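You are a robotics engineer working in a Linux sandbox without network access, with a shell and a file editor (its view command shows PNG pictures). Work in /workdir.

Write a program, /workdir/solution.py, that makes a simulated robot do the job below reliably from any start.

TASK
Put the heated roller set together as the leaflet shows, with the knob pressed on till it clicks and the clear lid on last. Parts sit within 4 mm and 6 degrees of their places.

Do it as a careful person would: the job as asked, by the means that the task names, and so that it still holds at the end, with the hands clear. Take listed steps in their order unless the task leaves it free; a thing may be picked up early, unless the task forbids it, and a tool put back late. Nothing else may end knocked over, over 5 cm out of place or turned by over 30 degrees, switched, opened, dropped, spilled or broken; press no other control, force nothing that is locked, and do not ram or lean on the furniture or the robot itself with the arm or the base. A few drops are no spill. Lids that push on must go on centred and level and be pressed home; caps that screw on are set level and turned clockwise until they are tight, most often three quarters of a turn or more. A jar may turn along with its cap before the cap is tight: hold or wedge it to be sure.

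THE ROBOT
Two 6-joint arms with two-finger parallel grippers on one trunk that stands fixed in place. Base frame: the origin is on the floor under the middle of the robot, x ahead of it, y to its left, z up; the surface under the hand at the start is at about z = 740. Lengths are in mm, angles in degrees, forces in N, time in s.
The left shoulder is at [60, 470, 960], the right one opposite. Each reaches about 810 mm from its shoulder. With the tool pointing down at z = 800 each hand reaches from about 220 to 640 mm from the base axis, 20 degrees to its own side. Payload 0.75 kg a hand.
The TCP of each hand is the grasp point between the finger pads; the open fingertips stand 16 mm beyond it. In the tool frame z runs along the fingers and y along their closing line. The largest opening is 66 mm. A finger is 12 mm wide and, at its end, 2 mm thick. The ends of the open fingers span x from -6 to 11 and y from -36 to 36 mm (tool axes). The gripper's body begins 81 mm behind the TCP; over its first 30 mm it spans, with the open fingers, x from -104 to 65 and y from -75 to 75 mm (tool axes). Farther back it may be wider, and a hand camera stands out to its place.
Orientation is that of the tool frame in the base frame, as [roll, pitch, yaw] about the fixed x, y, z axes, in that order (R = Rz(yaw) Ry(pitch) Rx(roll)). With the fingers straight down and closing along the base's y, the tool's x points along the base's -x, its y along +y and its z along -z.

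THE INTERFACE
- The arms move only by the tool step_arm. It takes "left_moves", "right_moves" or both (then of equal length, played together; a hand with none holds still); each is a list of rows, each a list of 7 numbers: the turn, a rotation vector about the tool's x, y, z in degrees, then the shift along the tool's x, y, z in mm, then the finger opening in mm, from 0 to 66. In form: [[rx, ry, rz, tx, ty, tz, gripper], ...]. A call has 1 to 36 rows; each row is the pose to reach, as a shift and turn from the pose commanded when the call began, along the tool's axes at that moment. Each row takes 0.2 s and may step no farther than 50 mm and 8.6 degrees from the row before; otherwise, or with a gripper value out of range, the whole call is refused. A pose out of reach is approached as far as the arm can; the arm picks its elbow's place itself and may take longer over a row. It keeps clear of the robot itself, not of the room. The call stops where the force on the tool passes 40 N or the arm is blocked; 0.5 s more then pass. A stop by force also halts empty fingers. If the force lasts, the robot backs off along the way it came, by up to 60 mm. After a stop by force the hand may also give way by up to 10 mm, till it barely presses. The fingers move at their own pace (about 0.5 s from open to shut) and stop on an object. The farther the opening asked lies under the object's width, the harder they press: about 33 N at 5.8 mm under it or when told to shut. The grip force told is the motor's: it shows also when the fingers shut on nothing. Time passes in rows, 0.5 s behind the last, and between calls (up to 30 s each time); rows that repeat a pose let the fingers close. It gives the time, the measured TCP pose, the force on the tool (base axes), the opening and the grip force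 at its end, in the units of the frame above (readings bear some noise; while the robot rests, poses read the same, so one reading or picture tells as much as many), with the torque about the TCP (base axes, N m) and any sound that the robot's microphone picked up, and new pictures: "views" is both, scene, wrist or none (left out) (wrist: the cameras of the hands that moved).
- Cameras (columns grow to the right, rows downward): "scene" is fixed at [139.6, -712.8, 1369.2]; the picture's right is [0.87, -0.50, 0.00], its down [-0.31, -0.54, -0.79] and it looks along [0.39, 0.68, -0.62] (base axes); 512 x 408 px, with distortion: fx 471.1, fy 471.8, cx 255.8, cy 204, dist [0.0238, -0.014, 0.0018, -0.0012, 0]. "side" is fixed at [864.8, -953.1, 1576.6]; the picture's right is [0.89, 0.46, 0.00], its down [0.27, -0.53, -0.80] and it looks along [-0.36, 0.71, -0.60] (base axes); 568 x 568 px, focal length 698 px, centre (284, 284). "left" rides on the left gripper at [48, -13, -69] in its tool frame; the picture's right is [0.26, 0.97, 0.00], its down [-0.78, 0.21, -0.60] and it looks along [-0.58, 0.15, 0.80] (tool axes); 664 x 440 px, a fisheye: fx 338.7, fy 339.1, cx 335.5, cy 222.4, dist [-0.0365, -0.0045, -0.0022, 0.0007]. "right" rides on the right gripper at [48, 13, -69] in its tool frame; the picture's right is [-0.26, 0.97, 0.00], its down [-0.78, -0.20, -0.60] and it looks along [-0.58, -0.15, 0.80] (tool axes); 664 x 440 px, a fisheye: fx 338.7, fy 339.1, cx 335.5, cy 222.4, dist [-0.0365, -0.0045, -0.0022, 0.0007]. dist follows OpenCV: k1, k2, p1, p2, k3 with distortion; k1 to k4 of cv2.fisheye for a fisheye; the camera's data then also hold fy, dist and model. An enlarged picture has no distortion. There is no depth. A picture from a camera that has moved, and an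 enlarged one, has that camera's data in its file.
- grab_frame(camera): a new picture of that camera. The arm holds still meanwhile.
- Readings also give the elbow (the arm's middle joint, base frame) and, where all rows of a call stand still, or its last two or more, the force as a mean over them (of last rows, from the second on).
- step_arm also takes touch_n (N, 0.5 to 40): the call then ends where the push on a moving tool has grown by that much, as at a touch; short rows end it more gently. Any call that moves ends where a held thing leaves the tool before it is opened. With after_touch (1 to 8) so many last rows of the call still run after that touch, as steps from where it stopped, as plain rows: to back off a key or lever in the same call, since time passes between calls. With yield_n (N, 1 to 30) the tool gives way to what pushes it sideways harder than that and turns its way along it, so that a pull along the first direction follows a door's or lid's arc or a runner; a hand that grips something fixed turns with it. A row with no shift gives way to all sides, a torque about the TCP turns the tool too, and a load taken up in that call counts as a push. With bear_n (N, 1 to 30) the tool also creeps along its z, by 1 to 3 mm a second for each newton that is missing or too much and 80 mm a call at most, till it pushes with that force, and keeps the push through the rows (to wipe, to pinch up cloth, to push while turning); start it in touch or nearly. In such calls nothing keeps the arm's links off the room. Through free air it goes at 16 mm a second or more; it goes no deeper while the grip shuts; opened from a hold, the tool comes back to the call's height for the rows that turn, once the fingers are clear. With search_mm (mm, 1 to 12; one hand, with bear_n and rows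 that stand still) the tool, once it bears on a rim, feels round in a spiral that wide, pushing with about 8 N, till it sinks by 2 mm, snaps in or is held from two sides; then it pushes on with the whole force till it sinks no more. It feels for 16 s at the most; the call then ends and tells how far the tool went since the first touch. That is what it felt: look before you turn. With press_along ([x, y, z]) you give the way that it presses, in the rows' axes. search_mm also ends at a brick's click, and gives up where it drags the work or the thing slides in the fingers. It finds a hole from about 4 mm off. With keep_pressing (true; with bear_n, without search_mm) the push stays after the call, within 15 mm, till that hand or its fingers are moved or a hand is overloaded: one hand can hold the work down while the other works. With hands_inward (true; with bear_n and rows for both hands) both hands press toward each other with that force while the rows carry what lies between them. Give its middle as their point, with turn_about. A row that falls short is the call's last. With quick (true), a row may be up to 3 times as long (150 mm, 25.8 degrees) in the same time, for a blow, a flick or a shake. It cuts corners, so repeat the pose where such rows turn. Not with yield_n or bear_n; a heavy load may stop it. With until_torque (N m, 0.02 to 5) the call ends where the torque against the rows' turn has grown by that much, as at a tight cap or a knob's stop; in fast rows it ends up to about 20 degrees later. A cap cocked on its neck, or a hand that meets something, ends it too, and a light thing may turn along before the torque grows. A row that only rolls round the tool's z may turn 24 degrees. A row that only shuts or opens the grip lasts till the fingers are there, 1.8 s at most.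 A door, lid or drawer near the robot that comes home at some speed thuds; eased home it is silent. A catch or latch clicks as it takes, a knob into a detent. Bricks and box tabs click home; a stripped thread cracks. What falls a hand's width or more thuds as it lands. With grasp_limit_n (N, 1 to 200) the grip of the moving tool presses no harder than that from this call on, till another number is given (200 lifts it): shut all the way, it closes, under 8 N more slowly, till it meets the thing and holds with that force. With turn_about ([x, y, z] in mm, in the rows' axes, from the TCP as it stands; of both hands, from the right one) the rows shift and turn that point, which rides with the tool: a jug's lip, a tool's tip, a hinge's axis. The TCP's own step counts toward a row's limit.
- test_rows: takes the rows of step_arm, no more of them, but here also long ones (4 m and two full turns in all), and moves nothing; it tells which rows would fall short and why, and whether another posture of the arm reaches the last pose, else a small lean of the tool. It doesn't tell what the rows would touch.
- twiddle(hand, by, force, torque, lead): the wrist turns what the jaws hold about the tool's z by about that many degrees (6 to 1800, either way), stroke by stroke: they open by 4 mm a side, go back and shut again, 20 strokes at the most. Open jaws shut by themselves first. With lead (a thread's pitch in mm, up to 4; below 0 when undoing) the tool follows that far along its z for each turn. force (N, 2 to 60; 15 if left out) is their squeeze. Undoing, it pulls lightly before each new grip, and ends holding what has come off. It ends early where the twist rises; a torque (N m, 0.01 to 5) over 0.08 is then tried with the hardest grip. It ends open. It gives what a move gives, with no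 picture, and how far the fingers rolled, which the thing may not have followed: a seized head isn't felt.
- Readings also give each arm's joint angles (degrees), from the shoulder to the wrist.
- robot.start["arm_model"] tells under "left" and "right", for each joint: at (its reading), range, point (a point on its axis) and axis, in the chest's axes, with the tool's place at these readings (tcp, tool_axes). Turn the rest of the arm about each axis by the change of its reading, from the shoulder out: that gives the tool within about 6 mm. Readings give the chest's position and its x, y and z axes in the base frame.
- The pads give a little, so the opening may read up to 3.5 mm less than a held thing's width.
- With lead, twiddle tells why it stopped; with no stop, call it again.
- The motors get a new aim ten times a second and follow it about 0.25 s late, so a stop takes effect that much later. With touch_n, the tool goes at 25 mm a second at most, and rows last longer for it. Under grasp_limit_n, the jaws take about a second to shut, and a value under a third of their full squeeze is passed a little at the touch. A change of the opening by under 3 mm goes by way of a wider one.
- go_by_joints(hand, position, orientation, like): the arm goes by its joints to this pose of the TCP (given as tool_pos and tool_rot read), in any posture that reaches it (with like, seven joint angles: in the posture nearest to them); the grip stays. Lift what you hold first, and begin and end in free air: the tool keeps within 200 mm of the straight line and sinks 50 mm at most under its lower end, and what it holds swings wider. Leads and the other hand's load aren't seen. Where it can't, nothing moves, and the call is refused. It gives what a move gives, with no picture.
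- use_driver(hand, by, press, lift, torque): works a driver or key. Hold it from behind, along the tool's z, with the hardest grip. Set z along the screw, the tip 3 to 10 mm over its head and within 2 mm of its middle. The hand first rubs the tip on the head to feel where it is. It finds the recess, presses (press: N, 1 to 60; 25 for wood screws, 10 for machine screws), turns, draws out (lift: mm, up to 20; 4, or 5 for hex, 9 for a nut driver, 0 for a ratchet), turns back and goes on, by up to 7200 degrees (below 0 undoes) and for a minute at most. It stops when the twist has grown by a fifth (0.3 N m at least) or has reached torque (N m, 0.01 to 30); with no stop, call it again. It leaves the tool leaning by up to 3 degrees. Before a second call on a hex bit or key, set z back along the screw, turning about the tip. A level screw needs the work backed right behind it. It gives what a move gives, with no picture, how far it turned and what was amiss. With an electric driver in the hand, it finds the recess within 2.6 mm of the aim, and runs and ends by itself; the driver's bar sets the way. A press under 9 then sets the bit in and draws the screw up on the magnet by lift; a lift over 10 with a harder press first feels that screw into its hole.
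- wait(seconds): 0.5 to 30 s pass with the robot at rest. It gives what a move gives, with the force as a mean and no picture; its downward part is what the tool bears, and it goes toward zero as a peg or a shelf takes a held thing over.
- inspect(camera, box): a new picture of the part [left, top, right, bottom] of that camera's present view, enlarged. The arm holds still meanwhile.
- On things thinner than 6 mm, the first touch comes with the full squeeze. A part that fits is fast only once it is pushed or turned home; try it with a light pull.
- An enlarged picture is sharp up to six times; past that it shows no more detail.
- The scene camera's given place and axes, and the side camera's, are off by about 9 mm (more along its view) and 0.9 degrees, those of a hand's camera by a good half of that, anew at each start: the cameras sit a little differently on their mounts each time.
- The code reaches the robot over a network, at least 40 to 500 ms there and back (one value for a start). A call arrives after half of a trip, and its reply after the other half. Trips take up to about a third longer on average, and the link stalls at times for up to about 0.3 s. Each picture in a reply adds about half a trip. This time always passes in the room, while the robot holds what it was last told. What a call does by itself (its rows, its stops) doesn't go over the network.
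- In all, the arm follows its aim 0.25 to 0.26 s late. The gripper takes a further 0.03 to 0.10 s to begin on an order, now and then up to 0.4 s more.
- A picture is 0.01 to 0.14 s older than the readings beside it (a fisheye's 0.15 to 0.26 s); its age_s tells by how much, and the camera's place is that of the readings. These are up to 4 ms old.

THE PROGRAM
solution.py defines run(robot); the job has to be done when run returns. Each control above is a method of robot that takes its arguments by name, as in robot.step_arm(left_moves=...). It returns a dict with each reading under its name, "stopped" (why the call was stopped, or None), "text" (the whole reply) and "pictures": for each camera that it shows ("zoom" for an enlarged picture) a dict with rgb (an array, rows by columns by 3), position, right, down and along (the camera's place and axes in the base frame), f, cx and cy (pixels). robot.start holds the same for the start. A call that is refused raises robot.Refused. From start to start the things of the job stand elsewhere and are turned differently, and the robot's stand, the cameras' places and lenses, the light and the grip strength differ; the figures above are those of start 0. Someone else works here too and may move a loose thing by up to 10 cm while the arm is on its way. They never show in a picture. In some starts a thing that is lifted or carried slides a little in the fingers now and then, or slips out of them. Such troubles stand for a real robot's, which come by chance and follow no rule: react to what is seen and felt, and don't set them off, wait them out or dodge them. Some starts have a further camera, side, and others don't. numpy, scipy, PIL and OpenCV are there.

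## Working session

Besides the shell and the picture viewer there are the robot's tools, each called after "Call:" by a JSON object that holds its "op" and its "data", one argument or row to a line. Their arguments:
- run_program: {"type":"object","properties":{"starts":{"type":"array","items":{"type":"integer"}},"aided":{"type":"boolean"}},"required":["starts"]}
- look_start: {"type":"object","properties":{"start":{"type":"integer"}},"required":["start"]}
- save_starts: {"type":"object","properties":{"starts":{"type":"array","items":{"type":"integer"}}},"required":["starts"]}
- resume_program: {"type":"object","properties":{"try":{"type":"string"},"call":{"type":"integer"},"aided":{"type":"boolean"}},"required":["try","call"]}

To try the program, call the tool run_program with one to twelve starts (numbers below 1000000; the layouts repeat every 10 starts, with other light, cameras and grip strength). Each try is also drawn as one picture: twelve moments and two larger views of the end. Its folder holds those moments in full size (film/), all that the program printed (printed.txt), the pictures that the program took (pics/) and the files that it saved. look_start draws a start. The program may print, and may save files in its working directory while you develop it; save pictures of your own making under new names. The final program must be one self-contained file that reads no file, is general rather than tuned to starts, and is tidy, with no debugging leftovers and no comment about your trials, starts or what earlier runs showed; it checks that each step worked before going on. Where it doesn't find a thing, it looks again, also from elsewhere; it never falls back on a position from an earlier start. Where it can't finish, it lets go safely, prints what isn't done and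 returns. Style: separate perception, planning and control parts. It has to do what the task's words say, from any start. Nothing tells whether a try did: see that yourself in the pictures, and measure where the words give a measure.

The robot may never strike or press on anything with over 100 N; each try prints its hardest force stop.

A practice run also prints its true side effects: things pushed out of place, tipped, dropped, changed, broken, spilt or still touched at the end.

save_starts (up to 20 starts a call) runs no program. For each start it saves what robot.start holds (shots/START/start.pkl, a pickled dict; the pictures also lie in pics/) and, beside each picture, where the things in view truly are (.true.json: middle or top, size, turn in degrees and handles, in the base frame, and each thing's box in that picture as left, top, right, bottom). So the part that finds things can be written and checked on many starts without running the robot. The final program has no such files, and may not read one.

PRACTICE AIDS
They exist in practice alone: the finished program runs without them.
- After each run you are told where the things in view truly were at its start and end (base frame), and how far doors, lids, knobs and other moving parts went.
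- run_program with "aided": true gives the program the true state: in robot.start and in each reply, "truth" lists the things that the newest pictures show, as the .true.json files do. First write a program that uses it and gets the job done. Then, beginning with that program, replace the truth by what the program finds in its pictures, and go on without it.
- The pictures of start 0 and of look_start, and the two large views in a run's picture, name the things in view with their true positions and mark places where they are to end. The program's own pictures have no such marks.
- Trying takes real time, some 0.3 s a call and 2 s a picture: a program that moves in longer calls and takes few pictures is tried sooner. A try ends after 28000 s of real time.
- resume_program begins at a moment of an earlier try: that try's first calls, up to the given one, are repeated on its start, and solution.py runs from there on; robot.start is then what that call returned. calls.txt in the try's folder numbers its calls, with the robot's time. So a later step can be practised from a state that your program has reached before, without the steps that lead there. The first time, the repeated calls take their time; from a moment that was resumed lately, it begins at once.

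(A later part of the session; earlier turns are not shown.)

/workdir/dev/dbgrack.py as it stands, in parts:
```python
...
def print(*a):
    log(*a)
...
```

Call:
{"op": "run_program", "data": {
  "starts": [87,88,89,90,91,92,93,94,96,125]
}}

```text
start 87: the program ran to its end; ended at 1066 s after 553 calls; force stops 0; side effects: none; picture: runs/039_start87/film.png
truly, at the start (base frame, mm): large hair roller middle [557.0, -194.0, 779.0], turned 77.0 degrees; large hair roller middle [484.0, -176.0, 779.0], turned -34.0 degrees; large hair roller middle [435.0, -265.0, 779.0], turned -62.0 degrees; large hair roller middle [723.0, -153.0, 758.0], turned -82.0 degrees; medium hair roller middle [309.0, -118.0, 771.0], turned 172.0 degrees; medium hair roller middle [314.0, -346.0, 755.0], turned 133.0 degrees; medium hair roller middle [537.0, -306.0, 779.0], turned 135.0 degrees; small hair roller middle [570.0, -410.0, 771.0], turned 80.0 degrees; small hair roller middle [359.0, -111.0, 779.0], turned -166.0 degrees; small hair roller middle [627.0, -256.0, 779.0], turned 19.0 degrees; clip rack middle [383.0, -17.0, 761.0], turned 0.0 degrees; claw clip middle [390.0, 338.0, 767.0], turned -7.0 degrees; claw clip middle [303.0, -23.0, 759.0], turned 74.0 degrees; claw clip middle [477.0, -112.0, 767.0], turned 93.0 degrees; claw clip middle [542.0, -101.0, 767.0], turned -27.0 degrees; clear heater lid middle [548.0, 362.0, 800.0], turned -83.0 degrees
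truly, at the end (base frame, mm): large hair roller middle [620.0, 97.0, 824.0], turned 104.0 degrees; large hair roller middle [619.0, -19.0, 824.0], turned 71.0 degrees; large hair roller middle [620.0, 40.0, 824.0], turned 1.0 degrees; large hair roller middle [621.0, 155.0, 824.0], turned 166.0 degrees; medium hair roller middle [567.0, 52.0, 824.0], turned 172.0 degrees; medium hair roller middle [567.0, 157.0, 824.0], turned -109.0 degrees; medium hair roller middle [567.0, 105.0, 824.0], turned -136.0 degrees; small hair roller middle [517.0, 104.0, 824.0], turned 54.0 degrees; small hair roller middle [517.0, 51.0, 824.0], turned -166.0 degrees; small hair roller middle [516.0, 158.0, 824.0], turned -178.0 degrees; clip rack middle [546.0, -11.0, 806.0], turned -90.0 degrees; claw clip middle [512.0, -12.0, 818.0], turned -90.0 degrees; claw clip middle [535.0, -12.0, 818.0], turned -90.0 degrees; claw clip middle [579.0, -11.0, 818.0], turned 90.0 degrees; claw clip middle [558.0, -10.0, 818.0], turned -89.0 degrees; clear heater lid middle [569.0, 69.0, 836.0], turned -90.0 degrees
The set is put together.

start 88: the program ran to its end; ended at 1265 s after 576 calls; force stops 0; side effects: none; picture: runs/039_start88/film.png
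truly, at the start (base frame, mm): large hair roller middle [651.0, -162.0, 779.0], turned 70.0 degrees; large hair roller middle [410.0, -305.0, 779.0], turned 86.0 degrees; large hair roller middle [525.0, -99.0, 779.0], turned -67.0 degrees; large hair roller middle [422.0, -369.0, 771.0], turned -123.0 degrees; medium hair roller middle [452.0, -119.0, 779.0], turned -28.0 degrees; medium hair roller middle [469.0, -216.0, 779.0], turned 106.0 degrees; medium hair roller middle [564.0, -346.0, 771.0], turned 154.0 degrees; small hair roller middle [312.0, 74.0, 771.0], turned -79.0 degrees; small hair roller middle [573.0, -270.0, 779.0], turned -177.0 degrees; small hair roller middle [313.0, -209.0, 771.0], turned 135.0 degrees; clip rack middle [368.0, -52.0, 761.0], turned -109.0 degrees; claw clip middle [342.0, 434.0, 767.0], turned 15.0 degrees; claw clip middle [372.0, 52.0, 767.0], turned 5.0 degrees; claw clip middle [345.0, 286.0, 767.0], turned -70.0 degrees; claw clip middle [577.0, 228.0, 767.0], turned 178.0 degrees; clear heater lid middle [545.0, 338.0, 800.0], turned 0.0 degrees
truly, at the end (base frame, mm): large hair roller middle [621.0, 155.0, 824.0], turned -142.0 degrees; large hair roller middle [619.0, -19.0, 824.0], turned -124.0 degrees; large hair roller middle [620.0, 39.0, 824.0], turned -23.0 degrees; large hair roller middle [620.0, 97.0, 824.0], turned -80.0 degrees; medium hair roller middle [567.0, 52.0, 824.0], turned 17.0 degrees; medium hair roller middle [567.0, 158.0, 824.0], turned 180.0 degrees; medium hair roller middle [567.0, 105.0, 824.0], turned -116.0 degrees; small hair roller middle [517.0, 52.0, 824.0], turned 56.0 degrees; small hair roller middle [517.0, 158.0, 824.0], turned -118.0 degrees; small hair roller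 middle [517.0, 105.0, 824.0], turned -137.0 degrees; clip rack middle [545.0, -12.0, 806.0], turned -90.0 degrees; claw clip middle [533.0, -12.0, 818.0], turned -90.0 degrees; claw clip middle [577.0, -11.0, 818.0], turned -89.0 degrees; claw clip middle [556.0, -13.0, 818.0], turned -90.0 degrees; claw clip middle [511.0, -12.0, 818.0], turned 90.0 degrees; clear heater lid middle [570.0, 69.0, 836.0], turned 90.0 degrees
The set is put together.

start 89: the program ran to its end; ended at 1298 s after 568 calls; force stops 0; side effects: none; picture: runs/039_start89/film.png
truly, at the start (base frame, mm): large hair roller middle [430.0, -126.0, 779.0], turned -117.0 degrees; large hair roller middle [314.0, -259.0, 771.0], turned -6.0 degrees; large hair roller middle [587.0, -280.0, 779.0], turned 13.0 degrees; large hair roller middle [585.0, -221.0, 779.0], turned 13.0 degrees; medium hair roller middle [435.0, -352.0, 771.0], turned 146.0 degrees; medium hair roller middle [407.0, -51.0, 779.0], turned 96.0 degrees; medium hair roller middle [328.0, -358.0, 771.0], turned -67.0 degrees; small hair roller middle [323.0, -3.0, 771.0], turned -176.0 degrees; small hair roller middle [500.0, -296.0, 779.0], turned 151.0 degrees; small hair roller middle [514.0, -112.0, 779.0], turned -6.0 degrees; clip rack middle [372.0, 63.0, 761.0], turned -110.0 degrees; claw clip middle [421.0, 242.0, 767.0], turned -146.0 degrees; claw clip middle [379.0, 360.0, 767.0], turned -172.0 degrees; claw clip middle [321.0, 391.0, 759.0], turned 100.0 degrees; claw clip middle [320.0, 221.0, 759.0], turned 171.0 degrees; clear heater lid middle [565.0, 356.0, 800.0], turned -99.0 degrees
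truly, at the end (base frame, mm): large hair roller middle [620.0, -19.0, 824.0], turned -158.0 degrees; large hair roller middle [620.0, 97.0, 824.0], turned 54.0 degrees; large hair roller middle [620.0, 39.0, 824.0], turned 132.0 degrees; large hair roller middle [621.0, 155.0, 824.0], turned 163.0 degrees; medium hair roller middle [568.0, 105.0, 824.0], turned -169.0 degrees; medium hair roller middle [568.0, 52.0, 824.0], turned 139.0 degrees; medium hair roller middle [568.0, 158.0, 824.0], turned -51.0 degrees; small hair roller middle [517.0, 52.0, 824.0], turned -85.0 degrees; small hair roller middle [517.0, 157.0, 824.0], turned -149.0 degrees; small hair roller middle [518.0, 105.0, 824.0], turned 49.0 degrees; clip rack middle [545.0, -12.0, 806.0], turned -90.0 degrees; claw clip middle [535.0, -11.0, 818.0], turned -90.0 degrees; claw clip middle [579.0, -12.0, 818.0], turned 90.0 degrees; claw clip middle [512.0, -12.0, 818.0], turned -90.0 degrees; claw clip middle [556.0, -12.0, 818.0], turned -90.0 degrees; clear heater lid middle [569.0, 69.0, 836.0], turned -90.0 degrees
The set is put together.

start 90: the program ran to its end; ended at 1161 s after 637 calls; force stops 0; side effects: none; picture: runs/039_start90/film.png
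truly, at the start (base frame, mm): large hair roller middle [561.0, -350.0, 771.0], turned -102.0 degrees; large hair roller middle [729.0, -191.0, 758.0], turned -101.0 degrees; large hair roller middle [455.0, -190.0, 779.0], turned -10.0 degrees; large hair roller middle [443.0, -368.0, 771.0], turned 4.0 degrees; medium hair roller middle [641.0, -239.0, 779.0], turned -177.0 degrees; medium hair roller middle [321.0, 186.0, 771.0], turned 23.0 degrees; medium hair roller middle [563.0, -238.0, 779.0], turned 49.0 degrees; small hair roller middle [320.0, -216.0, 771.0], turned -49.0 degrees; small hair roller middle [371.0, -369.0, 752.0], turned 10.0 degrees; small hair roller middle [601.0, -166.0, 779.0], turned -5.0 degrees; clip rack middle [407.0, -106.0, 761.0], turned -96.0 degrees; claw clip middle [371.0, 124.0, 767.0], turned 3.0 degrees; claw clip middle [327.0, 53.0, 759.0], turned -104.0 degrees; claw clip middle [578.0, 267.0, 767.0], turned 130.0 degrees; claw clip middle [408.0, 36.0, 767.0], turned -127.0 degrees; clear heater lid middle [546.0, 384.0, 800.0], turned -179.0 degrees
truly, at the end (base frame, mm): large hair roller middle [620.0, 97.0, 824.0], turned 153.0 degrees; large hair roller middle [620.0, 156.0, 824.0], turned -69.0 degrees; large hair roller middle [619.0, -19.0, 824.0], turned -79.0 degrees; large hair roller middle [621.0, 39.0, 824.0], turned -88.0 degrees; medium hair roller middle [567.0, 106.0, 824.0], turned -146.0 degrees; medium hair roller middle [566.0, 53.0, 824.0], turned -116.0 degrees; medium hair roller middle [568.0, 158.0, 824.0], turned -116.0 degrees; small hair roller middle [517.0, 104.0, 824.0], turned 38.0 degrees; small hair roller middle [517.0, 158.0, 824.0], turned 179.0 degrees; small hair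 roller middle [516.0, 52.0, 824.0], turned 70.0 degrees; clip rack middle [546.0, -12.0, 806.0], turned -90.0 degrees; claw clip middle [579.0, -12.0, 818.0], turned -89.0 degrees; claw clip middle [556.0, -12.0, 818.0], turned -90.0 degrees; claw clip middle [511.0, -11.0, 818.0], turned 90.0 degrees; claw clip middle [533.0, -12.0, 818.0], turned 90.0 degrees; clear heater lid middle [569.0, 69.0, 836.0], turned -90.0 degrees
The set is put together.

start 91: the program ran to its end; ended at 1572 s after 664 calls; force stops 0; side effects: none; picture: runs/039_start91/film.png
truly, at the start (base frame, mm): large hair roller middle [726.0, -198.0, 758.0], turned -92.0 degrees; large hair roller middle [366.0, -304.0, 779.0], turned -31.0 degrees; large hair roller middle [600.0, -100.0, 779.0], turned 134.0 degrees; large hair roller middle [399.0, -125.0, 779.0], turned -85.0 degrees; medium hair roller middle [427.0, -351.0, 771.0], turned -17.0 degrees; medium hair roller middle [614.0, -371.0, 771.0], turned 151.0 degrees; medium hair roller middle [584.0, -296.0, 779.0], turned 22.0 degrees; small hair roller middle [306.0, -100.0, 752.0], turned -87.0 degrees; small hair roller middle [368.0, -365.0, 771.0], turned 24.0 degrees; small hair roller middle [444.0, -249.0, 779.0], turned 7.0 degrees; clip rack middle [397.0, 36.0, 761.0], turned 165.0 degrees; claw clip middle [374.0, 137.0, 767.0], turned -107.0 degrees; claw clip middle [307.0, -18.0, 749.0], turned 91.0 degrees; claw clip middle [310.0, 127.0, 759.0], turned 67.0 degrees; claw clip middle [321.0, 296.0, 759.0], turned -11.0 degrees; clear heater lid middle [550.0, 375.0, 800.0], turned -64.0 degrees
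truly, at the end (base frame, mm): large hair roller middle [621.0, 155.0, 824.0], turned -48.0 degrees; large hair roller middle [619.0, 39.0, 824.0], turned 44.0 degrees; large hair roller middle [620.0, 98.0, 824.0], turned -149.0 degrees; large hair roller middle [620.0, -19.0, 824.0], turned -115.0 degrees; medium hair roller middle [566.0, 105.0, 824.0], turned 42.0 degrees; medium hair roller middle [566.0, 52.0, 824.0], turned 151.0 degrees; medium hair roller middle [567.0, 158.0, 824.0], turned 37.0 degrees; small hair roller middle [517.0, 105.0, 824.0], turned 126.0 degrees; small hair roller middle [516.0, 158.0, 824.0], turned 23.0 degrees; small hair roller middle [517.0, 52.0, 824.0], turned -38.0 degrees; clip rack middle [545.0, -11.0, 806.0], turned 90.0 degrees; claw clip middle [535.0, -13.0, 818.0], turned -91.0 degrees; claw clip middle [557.0, -12.0, 818.0], turned -90.0 degrees; claw clip middle [512.0, -12.0, 818.0], turned -91.0 degrees; claw clip middle [579.0, -11.0, 818.0], turned 89.0 degrees; clear heater lid middle [569.0, 69.0, 836.0], turned -90.0 degrees
The set is put together.

start 92: the program ran to its end; ended at 1019 s after 537 calls; force stops 0; side effects: none; picture: runs/039_start92/film.png
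truly, at the start (base frame, mm): large hair roller middle [328.0, -348.0, 771.0], turned -53.0 degrees; large hair roller middle [315.0, -124.0, 771.0], turned 48.0 degrees; large hair roller middle [397.0, -127.0, 779.0], turned -47.0 degrees; large hair roller middle [518.0, -157.0, 779.0], turned 168.0 degrees; medium hair roller middle [561.0, -386.0, 771.0], turned 136.0 degrees; medium hair roller middle [639.0, -198.0, 779.0], turned -106.0 degrees; medium hair roller middle [500.0, -234.0, 779.0], turned 34.0 degrees; small hair roller middle [389.0, -352.0, 771.0], turned -138.0 degrees; small hair roller middle [507.0, -101.0, 779.0], turned -144.0 degrees; small hair roller middle [605.0, -270.0, 779.0], turned 73.0 degrees; clip rack middle [344.0, 157.0, 761.0], turned -102.0 degrees; claw clip middle [303.0, 377.0, 759.0], turned 80.0 degrees; claw clip middle [353.0, 14.0, 767.0], turned 134.0 degrees; claw clip middle [311.0, -64.0, 759.0], turned 60.0 degrees; claw clip middle [321.0, 67.0, 759.0], turned 3.0 degrees; clear heater lid middle [567.0, 429.0, 800.0], turned -105.0 degrees
truly, at the end (base frame, mm): large hair roller middle [620.0, 98.0, 824.0], turned -8.0 degrees; large hair roller middle [620.0, 39.0, 824.0], turned 120.0 degrees; large hair roller middle [620.0, -18.0, 824.0], turned -77.0 degrees; large hair roller middle [621.0, 155.0, 824.0], turned -133.0 degrees; medium hair roller middle [566.0, 52.0, 824.0], turned 76.0 degrees; medium hair roller middle [567.0, 158.0, 824.0], turned -31.0 degrees; medium hair roller middle [568.0, 105.0, 824.0], turned -86.0 degrees; small hair roller middle [517.0, 158.0, 824.0], turned -137.0 degrees; small hair roller middle [517.0, 106.0, 824.0], turned -113.0 degrees; small hair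 roller middle [517.0, 52.0, 824.0], turned -170.0 degrees; clip rack middle [545.0, -12.0, 806.0], turned -90.0 degrees; claw clip middle [511.0, -13.0, 818.0], turned -90.0 degrees; claw clip middle [535.0, -13.0, 818.0], turned -90.0 degrees; claw clip middle [579.0, -12.0, 818.0], turned -90.0 degrees; claw clip middle [556.0, -13.0, 818.0], turned -90.0 degrees; clear heater lid middle [569.0, 69.0, 836.0], turned 90.0 degrees
The set is put together.

start 93: the program ran to its end; ended at 1054 s after 549 calls; force stops 0; side effects: none; picture: runs/039_start93/film.png
truly, at the start (base frame, mm): large hair roller middle [393.0, 101.0, 779.0], turned 172.0 degrees; large hair roller middle [533.0, -378.0, 758.0], turned -9.0 degrees; large hair roller middle [517.0, -262.0, 779.0], turned -57.0 degrees; large hair roller middle [316.0, -263.0, 771.0], turned 28.0 degrees; medium hair roller middle [613.0, -317.0, 779.0], turned 94.0 degrees; medium hair roller middle [322.0, 71.0, 771.0], turned 79.0 degrees; medium hair roller middle [418.0, -420.0, 771.0], turned 77.0 degrees; small hair roller middle [425.0, -264.0, 779.0], turned 26.0 degrees; small hair roller middle [386.0, -152.0, 779.0], turned 72.0 degrees; small hair roller middle [594.0, -227.0, 779.0], turned 74.0 degrees; clip rack middle [383.0, -17.0, 761.0], turned 0.0 degrees; claw clip middle [312.0, 425.0, 759.0], turned -149.0 degrees; claw clip middle [374.0, 422.0, 767.0], turned 81.0 degrees; claw clip middle [314.0, -92.0, 759.0], turned -146.0 degrees; claw clip middle [321.0, 123.0, 759.0], turned -100.0 degrees; clear heater lid middle [545.0, 338.0, 800.0], turned 0.0 degrees
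truly, at the end (base frame, mm): large hair roller middle [619.0, 39.0, 824.0], turned -66.0 degrees; large hair roller middle [619.0, -19.0, 824.0], turned -138.0 degrees; large hair roller middle [620.0, 98.0, 824.0], turned -72.0 degrees; large hair roller middle [620.0, 156.0, 824.0], turned 57.0 degrees; medium hair roller middle [567.0, 158.0, 824.0], turned -41.0 degrees; medium hair roller middle [567.0, 52.0, 824.0], turned -161.0 degrees; medium hair roller middle [567.0, 106.0, 824.0], turned 167.0 degrees; small hair roller middle [516.0, 52.0, 824.0], turned -22.0 degrees; small hair roller middle [518.0, 106.0, 824.0], turned 116.0 degrees; small hair roller middle [516.0, 158.0, 824.0], turned -106.0 degrees; clip rack middle [545.0, -11.0, 806.0], turned -90.0 degrees; claw clip middle [534.0, -11.0, 818.0], turned 90.0 degrees; claw clip middle [512.0, -11.0, 818.0], turned -89.0 degrees; claw clip middle [578.0, -11.0, 818.0], turned 90.0 degrees; claw clip middle [557.0, -10.0, 818.0], turned 90.0 degrees; clear heater lid middle [569.0, 69.0, 836.0], turned -90.0 degrees
The set is put together.

start 94: the program ran to its end; ended at 998 s after 529 calls; force stops 0; side effects: none; picture: runs/039_start94/film.png
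truly, at the start (base frame, mm): large hair roller middle [595.0, -377.0, 771.0], turned 73.0 degrees; large hair roller middle [620.0, -170.0, 779.0], turned -82.0 degrees; large hair roller middle [596.0, -282.0, 779.0], turned 13.0 degrees; large hair roller middle [383.0, -361.0, 771.0], turned -160.0 degrees; medium hair roller middle [314.0, -73.0, 771.0], turned -45.0 degrees; medium hair roller middle [564.0, -172.0, 779.0], turned 4.0 degrees; medium hair roller middle [488.0, -192.0, 779.0], turned -22.0 degrees; small hair roller middle [436.0, -209.0, 779.0], turned 60.0 degrees; small hair roller middle [443.0, -102.0, 779.0], turned -149.0 degrees; small hair roller middle [596.0, -92.0, 779.0], turned -139.0 degrees; clip rack middle [392.0, 37.0, 761.0], turned -1.0 degrees; claw clip middle [352.0, 255.0, 767.0], turned -14.0 degrees; claw clip middle [305.0, 70.0, 749.0], turned -77.0 degrees; claw clip middle [312.0, -115.0, 749.0], turned -104.0 degrees; claw clip middle [307.0, 177.0, 749.0], turned 114.0 degrees; clear heater lid middle [571.0, 405.0, 799.0], turned 170.0 degrees
truly, at the end (base frame, mm): large hair roller middle [620.0, -19.0, 824.0], turned 164.0 degrees; large hair roller middle [620.0, 155.0, 824.0], turned -7.0 degrees; large hair roller middle [620.0, 98.0, 824.0], turned 72.0 degrees; large hair roller middle [620.0, 39.0, 824.0], turned -84.0 degrees; medium hair roller middle [567.0, 51.0, 824.0], turned 30.0 degrees; medium hair roller middle [567.0, 158.0, 824.0], turned 34.0 degrees; medium hair roller middle [567.0, 104.0, 824.0], turned 24.0 degrees; small hair roller middle [518.0, 105.0, 824.0], turned 29.0 degrees; small hair roller middle [516.0, 51.0, 824.0], turned -118.0 degrees; small hair roller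 middle [517.0, 157.0, 824.0], turned -64.0 degrees; clip rack middle [546.0, -12.0, 806.0], turned -90.0 degrees; claw clip middle [579.0, -11.0, 818.0], turned -91.0 degrees; claw clip middle [513.0, -12.0, 818.0], turned 91.0 degrees; claw clip middle [556.0, -12.0, 818.0], turned 91.0 degrees; claw clip middle [535.0, -12.0, 818.0], turned -89.0 degrees; clear heater lid middle [569.0, 69.0, 836.0], turned -90.0 degrees
The set is put together.

start 96: the program ran to its end; ended at 1152 s after 591 calls; force stops 0; side effects: none; picture: runs/039_start96/film.png
truly, at the start (base frame, mm): large hair roller middle [596.0, -99.0, 779.0], turned 159.0 degrees; large hair roller middle [466.0, -189.0, 779.0], turned 179.0 degrees; large hair roller middle [550.0, -351.0, 771.0], turned -153.0 degrees; large hair roller middle [634.0, -373.0, 758.0], turned 4.0 degrees; medium hair roller middle [483.0, -261.0, 779.0], turned 106.0 degrees; medium hair roller middle [501.0, -423.0, 771.0], turned -129.0 degrees; medium hair roller middle [639.0, -154.0, 779.0], turned 22.0 degrees; small hair roller middle [580.0, -214.0, 779.0], turned -84.0 degrees; small hair roller middle [391.0, -146.0, 779.0], turned 32.0 degrees; small hair roller middle [384.0, -67.0, 779.0], turned -165.0 degrees; clip rack middle [338.0, 11.0, 761.0], turned -124.0 degrees; claw clip middle [378.0, 174.0, 767.0], turned -14.0 degrees; claw clip middle [386.0, 257.0, 767.0], turned 22.0 degrees; claw clip middle [341.0, 96.0, 767.0], turned -145.0 degrees; claw clip middle [318.0, 155.0, 759.0], turned -1.0 degrees; clear heater lid middle [536.0, 386.0, 800.0], turned -75.0 degrees
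truly, at the end (base frame, mm): large hair roller middle [621.0, 96.0, 824.0], turned -96.0 degrees; large hair roller middle [621.0, -18.0, 824.0], turned -89.0 degrees; large hair roller middle [619.0, 39.0, 824.0], turned -154.0 degrees; large hair roller middle [620.0, 155.0, 824.0], turned 51.0 degrees; medium hair roller middle [568.0, 105.0, 824.0], turned 160.0 degrees; medium hair roller middle [568.0, 53.0, 824.0], turned 172.0 degrees; medium hair roller middle [566.0, 158.0, 824.0], turned 112.0 degrees; small hair roller middle [517.0, 157.0, 824.0], turned -68.0 degrees; small hair roller middle [516.0, 105.0, 824.0], turned 76.0 degrees; small hair roller middle [517.0, 52.0, 824.0], turned -150.0 degrees; clip rack middle [546.0, -11.0, 806.0], turned 90.0 degrees; claw clip middle [514.0, -11.0, 818.0], turned 90.0 degrees; claw clip middle [535.0, -12.0, 818.0], turned 89.0 degrees; claw clip middle [558.0, -11.0, 818.0], turned 90.0 degrees; claw clip middle [579.0, -11.0, 818.0], turned -90.0 degrees; clear heater lid middle [569.0, 69.0, 836.0], turned 90.0 degrees
The set is put together.

start 125: the program ran to its end; ended at 1209 s after 624 calls; force stops 0; side effects: none; picture: runs/039_start125/film.png
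truly, at the start (base frame, mm): large hair roller middle [699.0, -237.0, 779.0], turned -14.0 degrees; large hair roller middle [352.0, -172.0, 771.0], turned 122.0 degrees; large hair roller middle [522.0, -439.0, 771.0], turned 4.0 degrees; large hair roller middle [417.0, -91.0, 779.0], turned -52.0 degrees; medium hair roller middle [403.0, -399.0, 771.0], turned 134.0 degrees; medium hair roller middle [667.0, -161.0, 779.0], turned 52.0 degrees; medium hair roller middle [561.0, -253.0, 779.0], turned 142.0 degrees; small hair roller middle [539.0, -157.0, 779.0], turned 131.0 degrees; small hair roller middle [479.0, -369.0, 779.0], turned -59.0 degrees; small hair roller middle [424.0, 110.0, 779.0], turned 123.0 degrees; clip rack middle [387.0, 172.0, 761.0], turned -96.0 degrees; claw clip middle [443.0, 343.0, 767.0], turned 93.0 degrees; claw clip middle [356.0, 280.0, 749.0], turned -107.0 degrees; claw clip middle [354.0, 395.0, 749.0], turned -90.0 degrees; claw clip middle [392.0, -34.0, 767.0], turned -108.0 degrees; clear heater lid middle [627.0, 309.0, 800.0], turned 100.0 degrees
truly, at the end (base frame, mm): large hair roller middle [670.0, 105.0, 824.0], turned 30.0 degrees; large hair roller middle [670.0, -69.0, 824.0], turned 48.0 degrees; large hair roller middle [670.0, -11.0, 824.0], turned -39.0 degrees; large hair roller middle [670.0, 46.0, 824.0], turned 7.0 degrees; medium hair roller middle [618.0, 2.0, 824.0], turned 75.0 degrees; medium hair roller middle [617.0, 108.0, 824.0], turned 98.0 degrees; medium hair roller middle [618.0, 55.0, 824.0], turned -142.0 degrees; small hair roller middle [567.0, 108.0, 824.0], turned 162.0 degrees; small hair roller middle [568.0, 55.0, 824.0], turned -134.0 degrees; small hair roller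 middle [566.0, 2.0, 824.0], turned -147.0 degrees; clip rack middle [596.0, -61.0, 806.0], turned 90.0 degrees; claw clip middle [607.0, -62.0, 818.0], turned 90.0 degrees; claw clip middle [563.0, -61.0, 818.0], turned 90.0 degrees; claw clip middle [585.0, -61.0, 818.0], turned 90.0 degrees; claw clip middle [628.0, -61.0, 818.0], turned -90.0 degrees; clear heater lid middle [620.0, 19.0, 836.0], turned 90.0 degrees
The set is put together.
```

```bash
cd /workdir && cmp solution.py dev/final_v3.py && echo same; wc solution.py; ls runs | tail -15; ls runs/039_start87; ls runs/039_start87/film; ls runs/039_start87/pics | tail -12; for d in runs/039_start*; do echo "== $d"; cat $d/printed.txt | head -20; done
```

```text
same
 1915 12060 97506 solution.py
038_start81
038_start82
038_start83
038_start84
038_start86
039_start125
039_start87
039_start88
039_start89
039_start90
039_start91
039_start92
039_start93
039_start94
039_start96
calls.txt
film
film.png
pics
printed.txt
solution.py
00_0s.png
01_44s.png
02_72s.png
03_125s.png
04_180s.png
05_269s.png
06_332s.png
07_469s.png
08_583s.png
09_815s.png
10_954s.png
11_1066s.png
575_left.json
575_left.png
577_left.json
577_left.png
579_left.json
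579_left.png
584_left.json
584_left.png
586_left.json
586_left.png
603_left.json
603_left.png
== runs/039_start125
The set is put together.
== runs/039_start87
The set is put together.
== runs/039_start88
The set is put together.
== runs/039_start89
The set is put together.
== runs/039_start90
The set is put together.
== runs/039_start91
The set is put together.
== runs/039_start92
The set is put together.
== runs/039_start93
The set is put together.
== runs/039_start94
The set is put together.
== runs/039_start96
The set is put together.
```

```bash
cd /workdir && head -c 1500 runs/039_start87/calls.txt; echo; for d in runs/039_start*; do echo "== $d $(wc -l < $d/calls.txt)"; grep -n -i -E "click|snap|thud|slip|left the|leaves|drop" $d/calls.txt | cut -c1-200 | head -20; done
```

```text
1 0.8 s go_by_joints
2 1.6 s go_by_joints
3 4.3 s step_arm
4 5.9 s step_arm
5 6.7 s step_arm
6 16.9 s step_arm
7 18.9 s step_arm
8 19.6 s step_arm
9 21.4 s step_arm
10 22.2 s step_arm
11 27.3 s step_arm
12 28.1 s step_arm
13 31.2 s step_arm
14 31.9 s step_arm
15 38.6 s step_arm
16 39.4 s step_arm
17 42.9 s step_arm
18 43.7 s step_arm
19 48.6 s step_arm
20 49.4 s step_arm
21 51.6 s step_arm
22 52.4 s step_arm
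23 56.7 s step_arm
24 57.4 s step_arm
25 62.9 s step_arm
26 63.7 s step_arm
27 71.8 s step_arm
28 72.8 s step_arm
29 73.5 s step_arm
30 75.3 s step_arm
31 76.1 s step_arm
32 78.1 s step_arm
33 78.9 s step_arm
34 80.7 s step_arm
35 81.5 s step_arm
36 83.1 s step_arm
37 83.9 s step_arm
38 85.5 s step_arm
39 86.3 s step_arm
40 87.5 s step_arm
41 95.4 s step_arm
42 96.3 s step_arm
43 97.0 s step_arm
44 99.0 s step_arm
45 99.8 s step_arm
46 104.1 s step_arm
47 104.9 s step_arm
48 108.1 s step_arm
49 108.9 s step_arm
50 116.9 s step_arm
51 117.7 s step_arm
52 121.5 s step_arm
53 122.2 s step_arm
54 125.2 s step_arm
55 126.0 s step_arm
56 128.3 s step_arm
57 129.1 s step_arm
58 130.6 s step_arm
59 131.4 s step_arm
60 136.6 s step_arm
61 137.3 s step_arm
62 144.5 s step_arm
63 145.3 s step_arm
64 146.9 s step_arm
65 147.7 s step_arm
66 149.5 s step_arm
67 150.2 s step_arm
68 152.1 s step_arm
69 152.8 s step_arm
70 154.5 s step_arm
71 155.2 s step_arm
72 156.8 s step_arm
73 157.6 s step_arm
74 179.8 s step_arm
75 180.6 s step_arm
76 181.8 s step_arm
77 182.8 s step_arm
78 183.9 s 
== runs/039_start125 624
== runs/039_start87 553
== runs/039_start88 576
== runs/039_start89 568
== runs/039_start90 637
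== runs/039_start91 664
== runs/039_start92 537
== runs/039_start93 549
== runs/039_start94 529
== runs/039_start96 591
```

```bash
cd /workdir && grep -n -E "^def |^class |^# " solution.py | head -200
```

```text
17:# ======================================================================================
18:# Geometry
19:# ======================================================================================
24:def rot(axis, degrees):
30:def rotvec(R):
36:def norm(v):
40:def unit(v):
44:def angle(a, b):
48:def heading(v):
52:def pose(p=(0, 0, 0), R=np.eye(3)):
58:def spin(axis, degrees):
62:def inv(T):
67:def apply(T, points):
71:def shifted(T, by):
75:def nudged(T, x):
80:def offset(A, B):
86:def turn_between(a, b):
90:def unspun(T, like):
95:def ramp(x, low, high):
99:def box(x, y, z):
103:def disc(radius, z, centre=(0, 0), sides=24):
108:def lathe(profile, centre=(0, 0), sides=24):
112:def prism(profile, y):
116:def mirrored(pieces):
120:def loop(corners, step):
130:def rectangle(x, y, z):
134:class Drawing:
146:class Shape:
204:class Relief:
231:# ======================================================================================
232:# What is known of the robot
233:# ======================================================================================
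244:def shoulder(side):
248:def forward(side, q):
259:def inverse(side, T):
273:def jacobian(side, q, tool=np.eye(4)):
278:def joint_room(q):
283:def hand_turn(bearing, lean=0.0, roll=0.0):
288:class ArmModel:
316:def section(z, x, y):
333:def finger_poses(opening):
338:def hand_points(side, opening):
345:# ======================================================================================
346:# What is known of the roller set
347:# ======================================================================================
349:class Kind:
386:def centred(pieces):
391:def grips(holds, leans):
404:def roller(name, colour, radius):
414:def clip():
428:def rack():
441:def knob():
449:def lid():
465:# The heater's frame: origin on the deck, x away from the dial, y along the rows of posts.
481:# The parts' places, in the order of the leaflet.
488:# The bench, in the frame that the heater has at first, and the leaflet in the frame of its foot.
495:def within(area, points, margin=0.0):
499:def ground_level(points):
503:# ======================================================================================
504:# Perception: pictures, and fitting known shapes to them
505:# ======================================================================================
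507:def blurred(image, sigma):
511:def evened(rgb):
517:class Picture:
597:def edge_response(profile, colour, outline):
607:def find_edges(picture, feature, T, reach):
633:def fit_pose(features, T, pictures, reaches, spread=(30, 30, 30, 30, 30, 30), prior=None):
655:def level_grid(frame, xs, ys, z=0.0):
661:def find_heater(picture, guess, shift, turn):
685:def refit_heater(picture, heater):
691:def sighting_error(model, joints, heater, seen):
696:def calibrate(sightings, models, heater):
718:# ======================================================================================
719:# Perception: finding the parts on the bench
720:# ======================================================================================
722:def shade(rgb):
727:# Shades as against the mat's.
734:def contrast(distance, inner, outer):
740:class Overview:
829:def best_views(pictures, point, radius, count):
846:def best_fit(kind, starts, pictures, spread):
853:def find_pose(kind, spot, pictures):
865:class Part:
888:def agreement(kind, T, pictures):
894:def refit(kind, T, pictures, spread):
910:def clues(picture, kind, heater):
922:def find_fallen(kind, near, pictures, heater, relief):
952:def find_parts(overview, bench, former=(), lost_at=None):
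990:def knob_pose(T, pictures):
1003:def closer_pose(part, pictures, bench):
1017:def edges_met(kind, T, picture):
1024:def pose_in_hand(kind, expected, picture):
1048:class Bench:
1119:# ======================================================================================
1120:# Planning
1121:# ======================================================================================
1123:def eased(t):
1127:def in_range(path, *ends):
1132:def plan_swing(model, start, goal, points, relief):
1153:def plan_path(model, start, goal, points, relief):
1165:def strain(q):
1175:def hold_cost(model, kind, tools, relief, picking):
1195:class Station:
1205:def free_spots(bench, kind, relief, count):
1221:def goals_in_place(bench, place):
1225:def goals_on_mat(bench, kind, relief, turns, count):
1230:def plan_moves(models, bench, part, goals, ignoring=()):
1250:def with_room(models, bench, move, goals, depth=2):
1266:def plan_next(models, bench, place):
1282:def viewpoints(model, target, distances):
1290:def close_views(model, now, middle, radius, relief, count):
1305:def lookouts(side):
1316:def survey_views(model, bench, round_number):
1324:def calibration_views(model, heater, count):
1340:# ======================================================================================
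1341:# Control
1342:# ======================================================================================
1344:class Stopped(Exception):
1348:class Lag:
1379:class Arm:
1512:# ======================================================================================
1513:# The job
1514:# ======================================================================================
1516:class Setback(Exception):
1523:class Job:
1909:def run(robot):
```

```bash
cd /workdir && python3 - <<'E'
from PIL import Image, ImageDraw
import glob,os
ds=sorted(glob.glob('runs/039_start*'),key=lambda s:int(s.split('start')[1]))
for d in ds:
    f=sorted(glob.glob(d+'/film/*.png'))[-1]
    im=Image.open(f); print(d,f,im.size, Image.open(d+'/film.png').size, len(glob.glob(d+'/pics/*.png')))
E
```

```text
runs/039_start87 runs/039_start87/film/11_1066s.png (640, 400) (1280, 1000) 157
runs/039_start88 runs/039_start88/film/11_1265s.png (640, 400) (1280, 1000) 148
runs/039_start89 runs/039_start89/film/11_1298s.png (640, 400) (1280, 1000) 153
runs/039_start90 runs/039_start90/film/11_1161s.png (640, 400) (1280, 1000) 151
runs/039_start91 runs/039_start91/film/11_1572s.png (640, 400) (1280, 1000) 199
runs/039_start92 runs/039_start92/film/11_1019s.png (640, 400) (1280, 1000) 132
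runs/039_start93 runs/039_start93/film/11_1054s.png (640, 400) (1280, 1000) 150
runs/039_start94 runs/039_start94/film/11_998s.png (640, 400) (1280, 1000) 141
runs/039_start96 runs/039_start96/film/11_1152s.png (640, 400) (1280, 1000) 153
runs/039_start125 runs/039_start125/film/11_1209s.png (640, 400) (1280, 1000) 162
```

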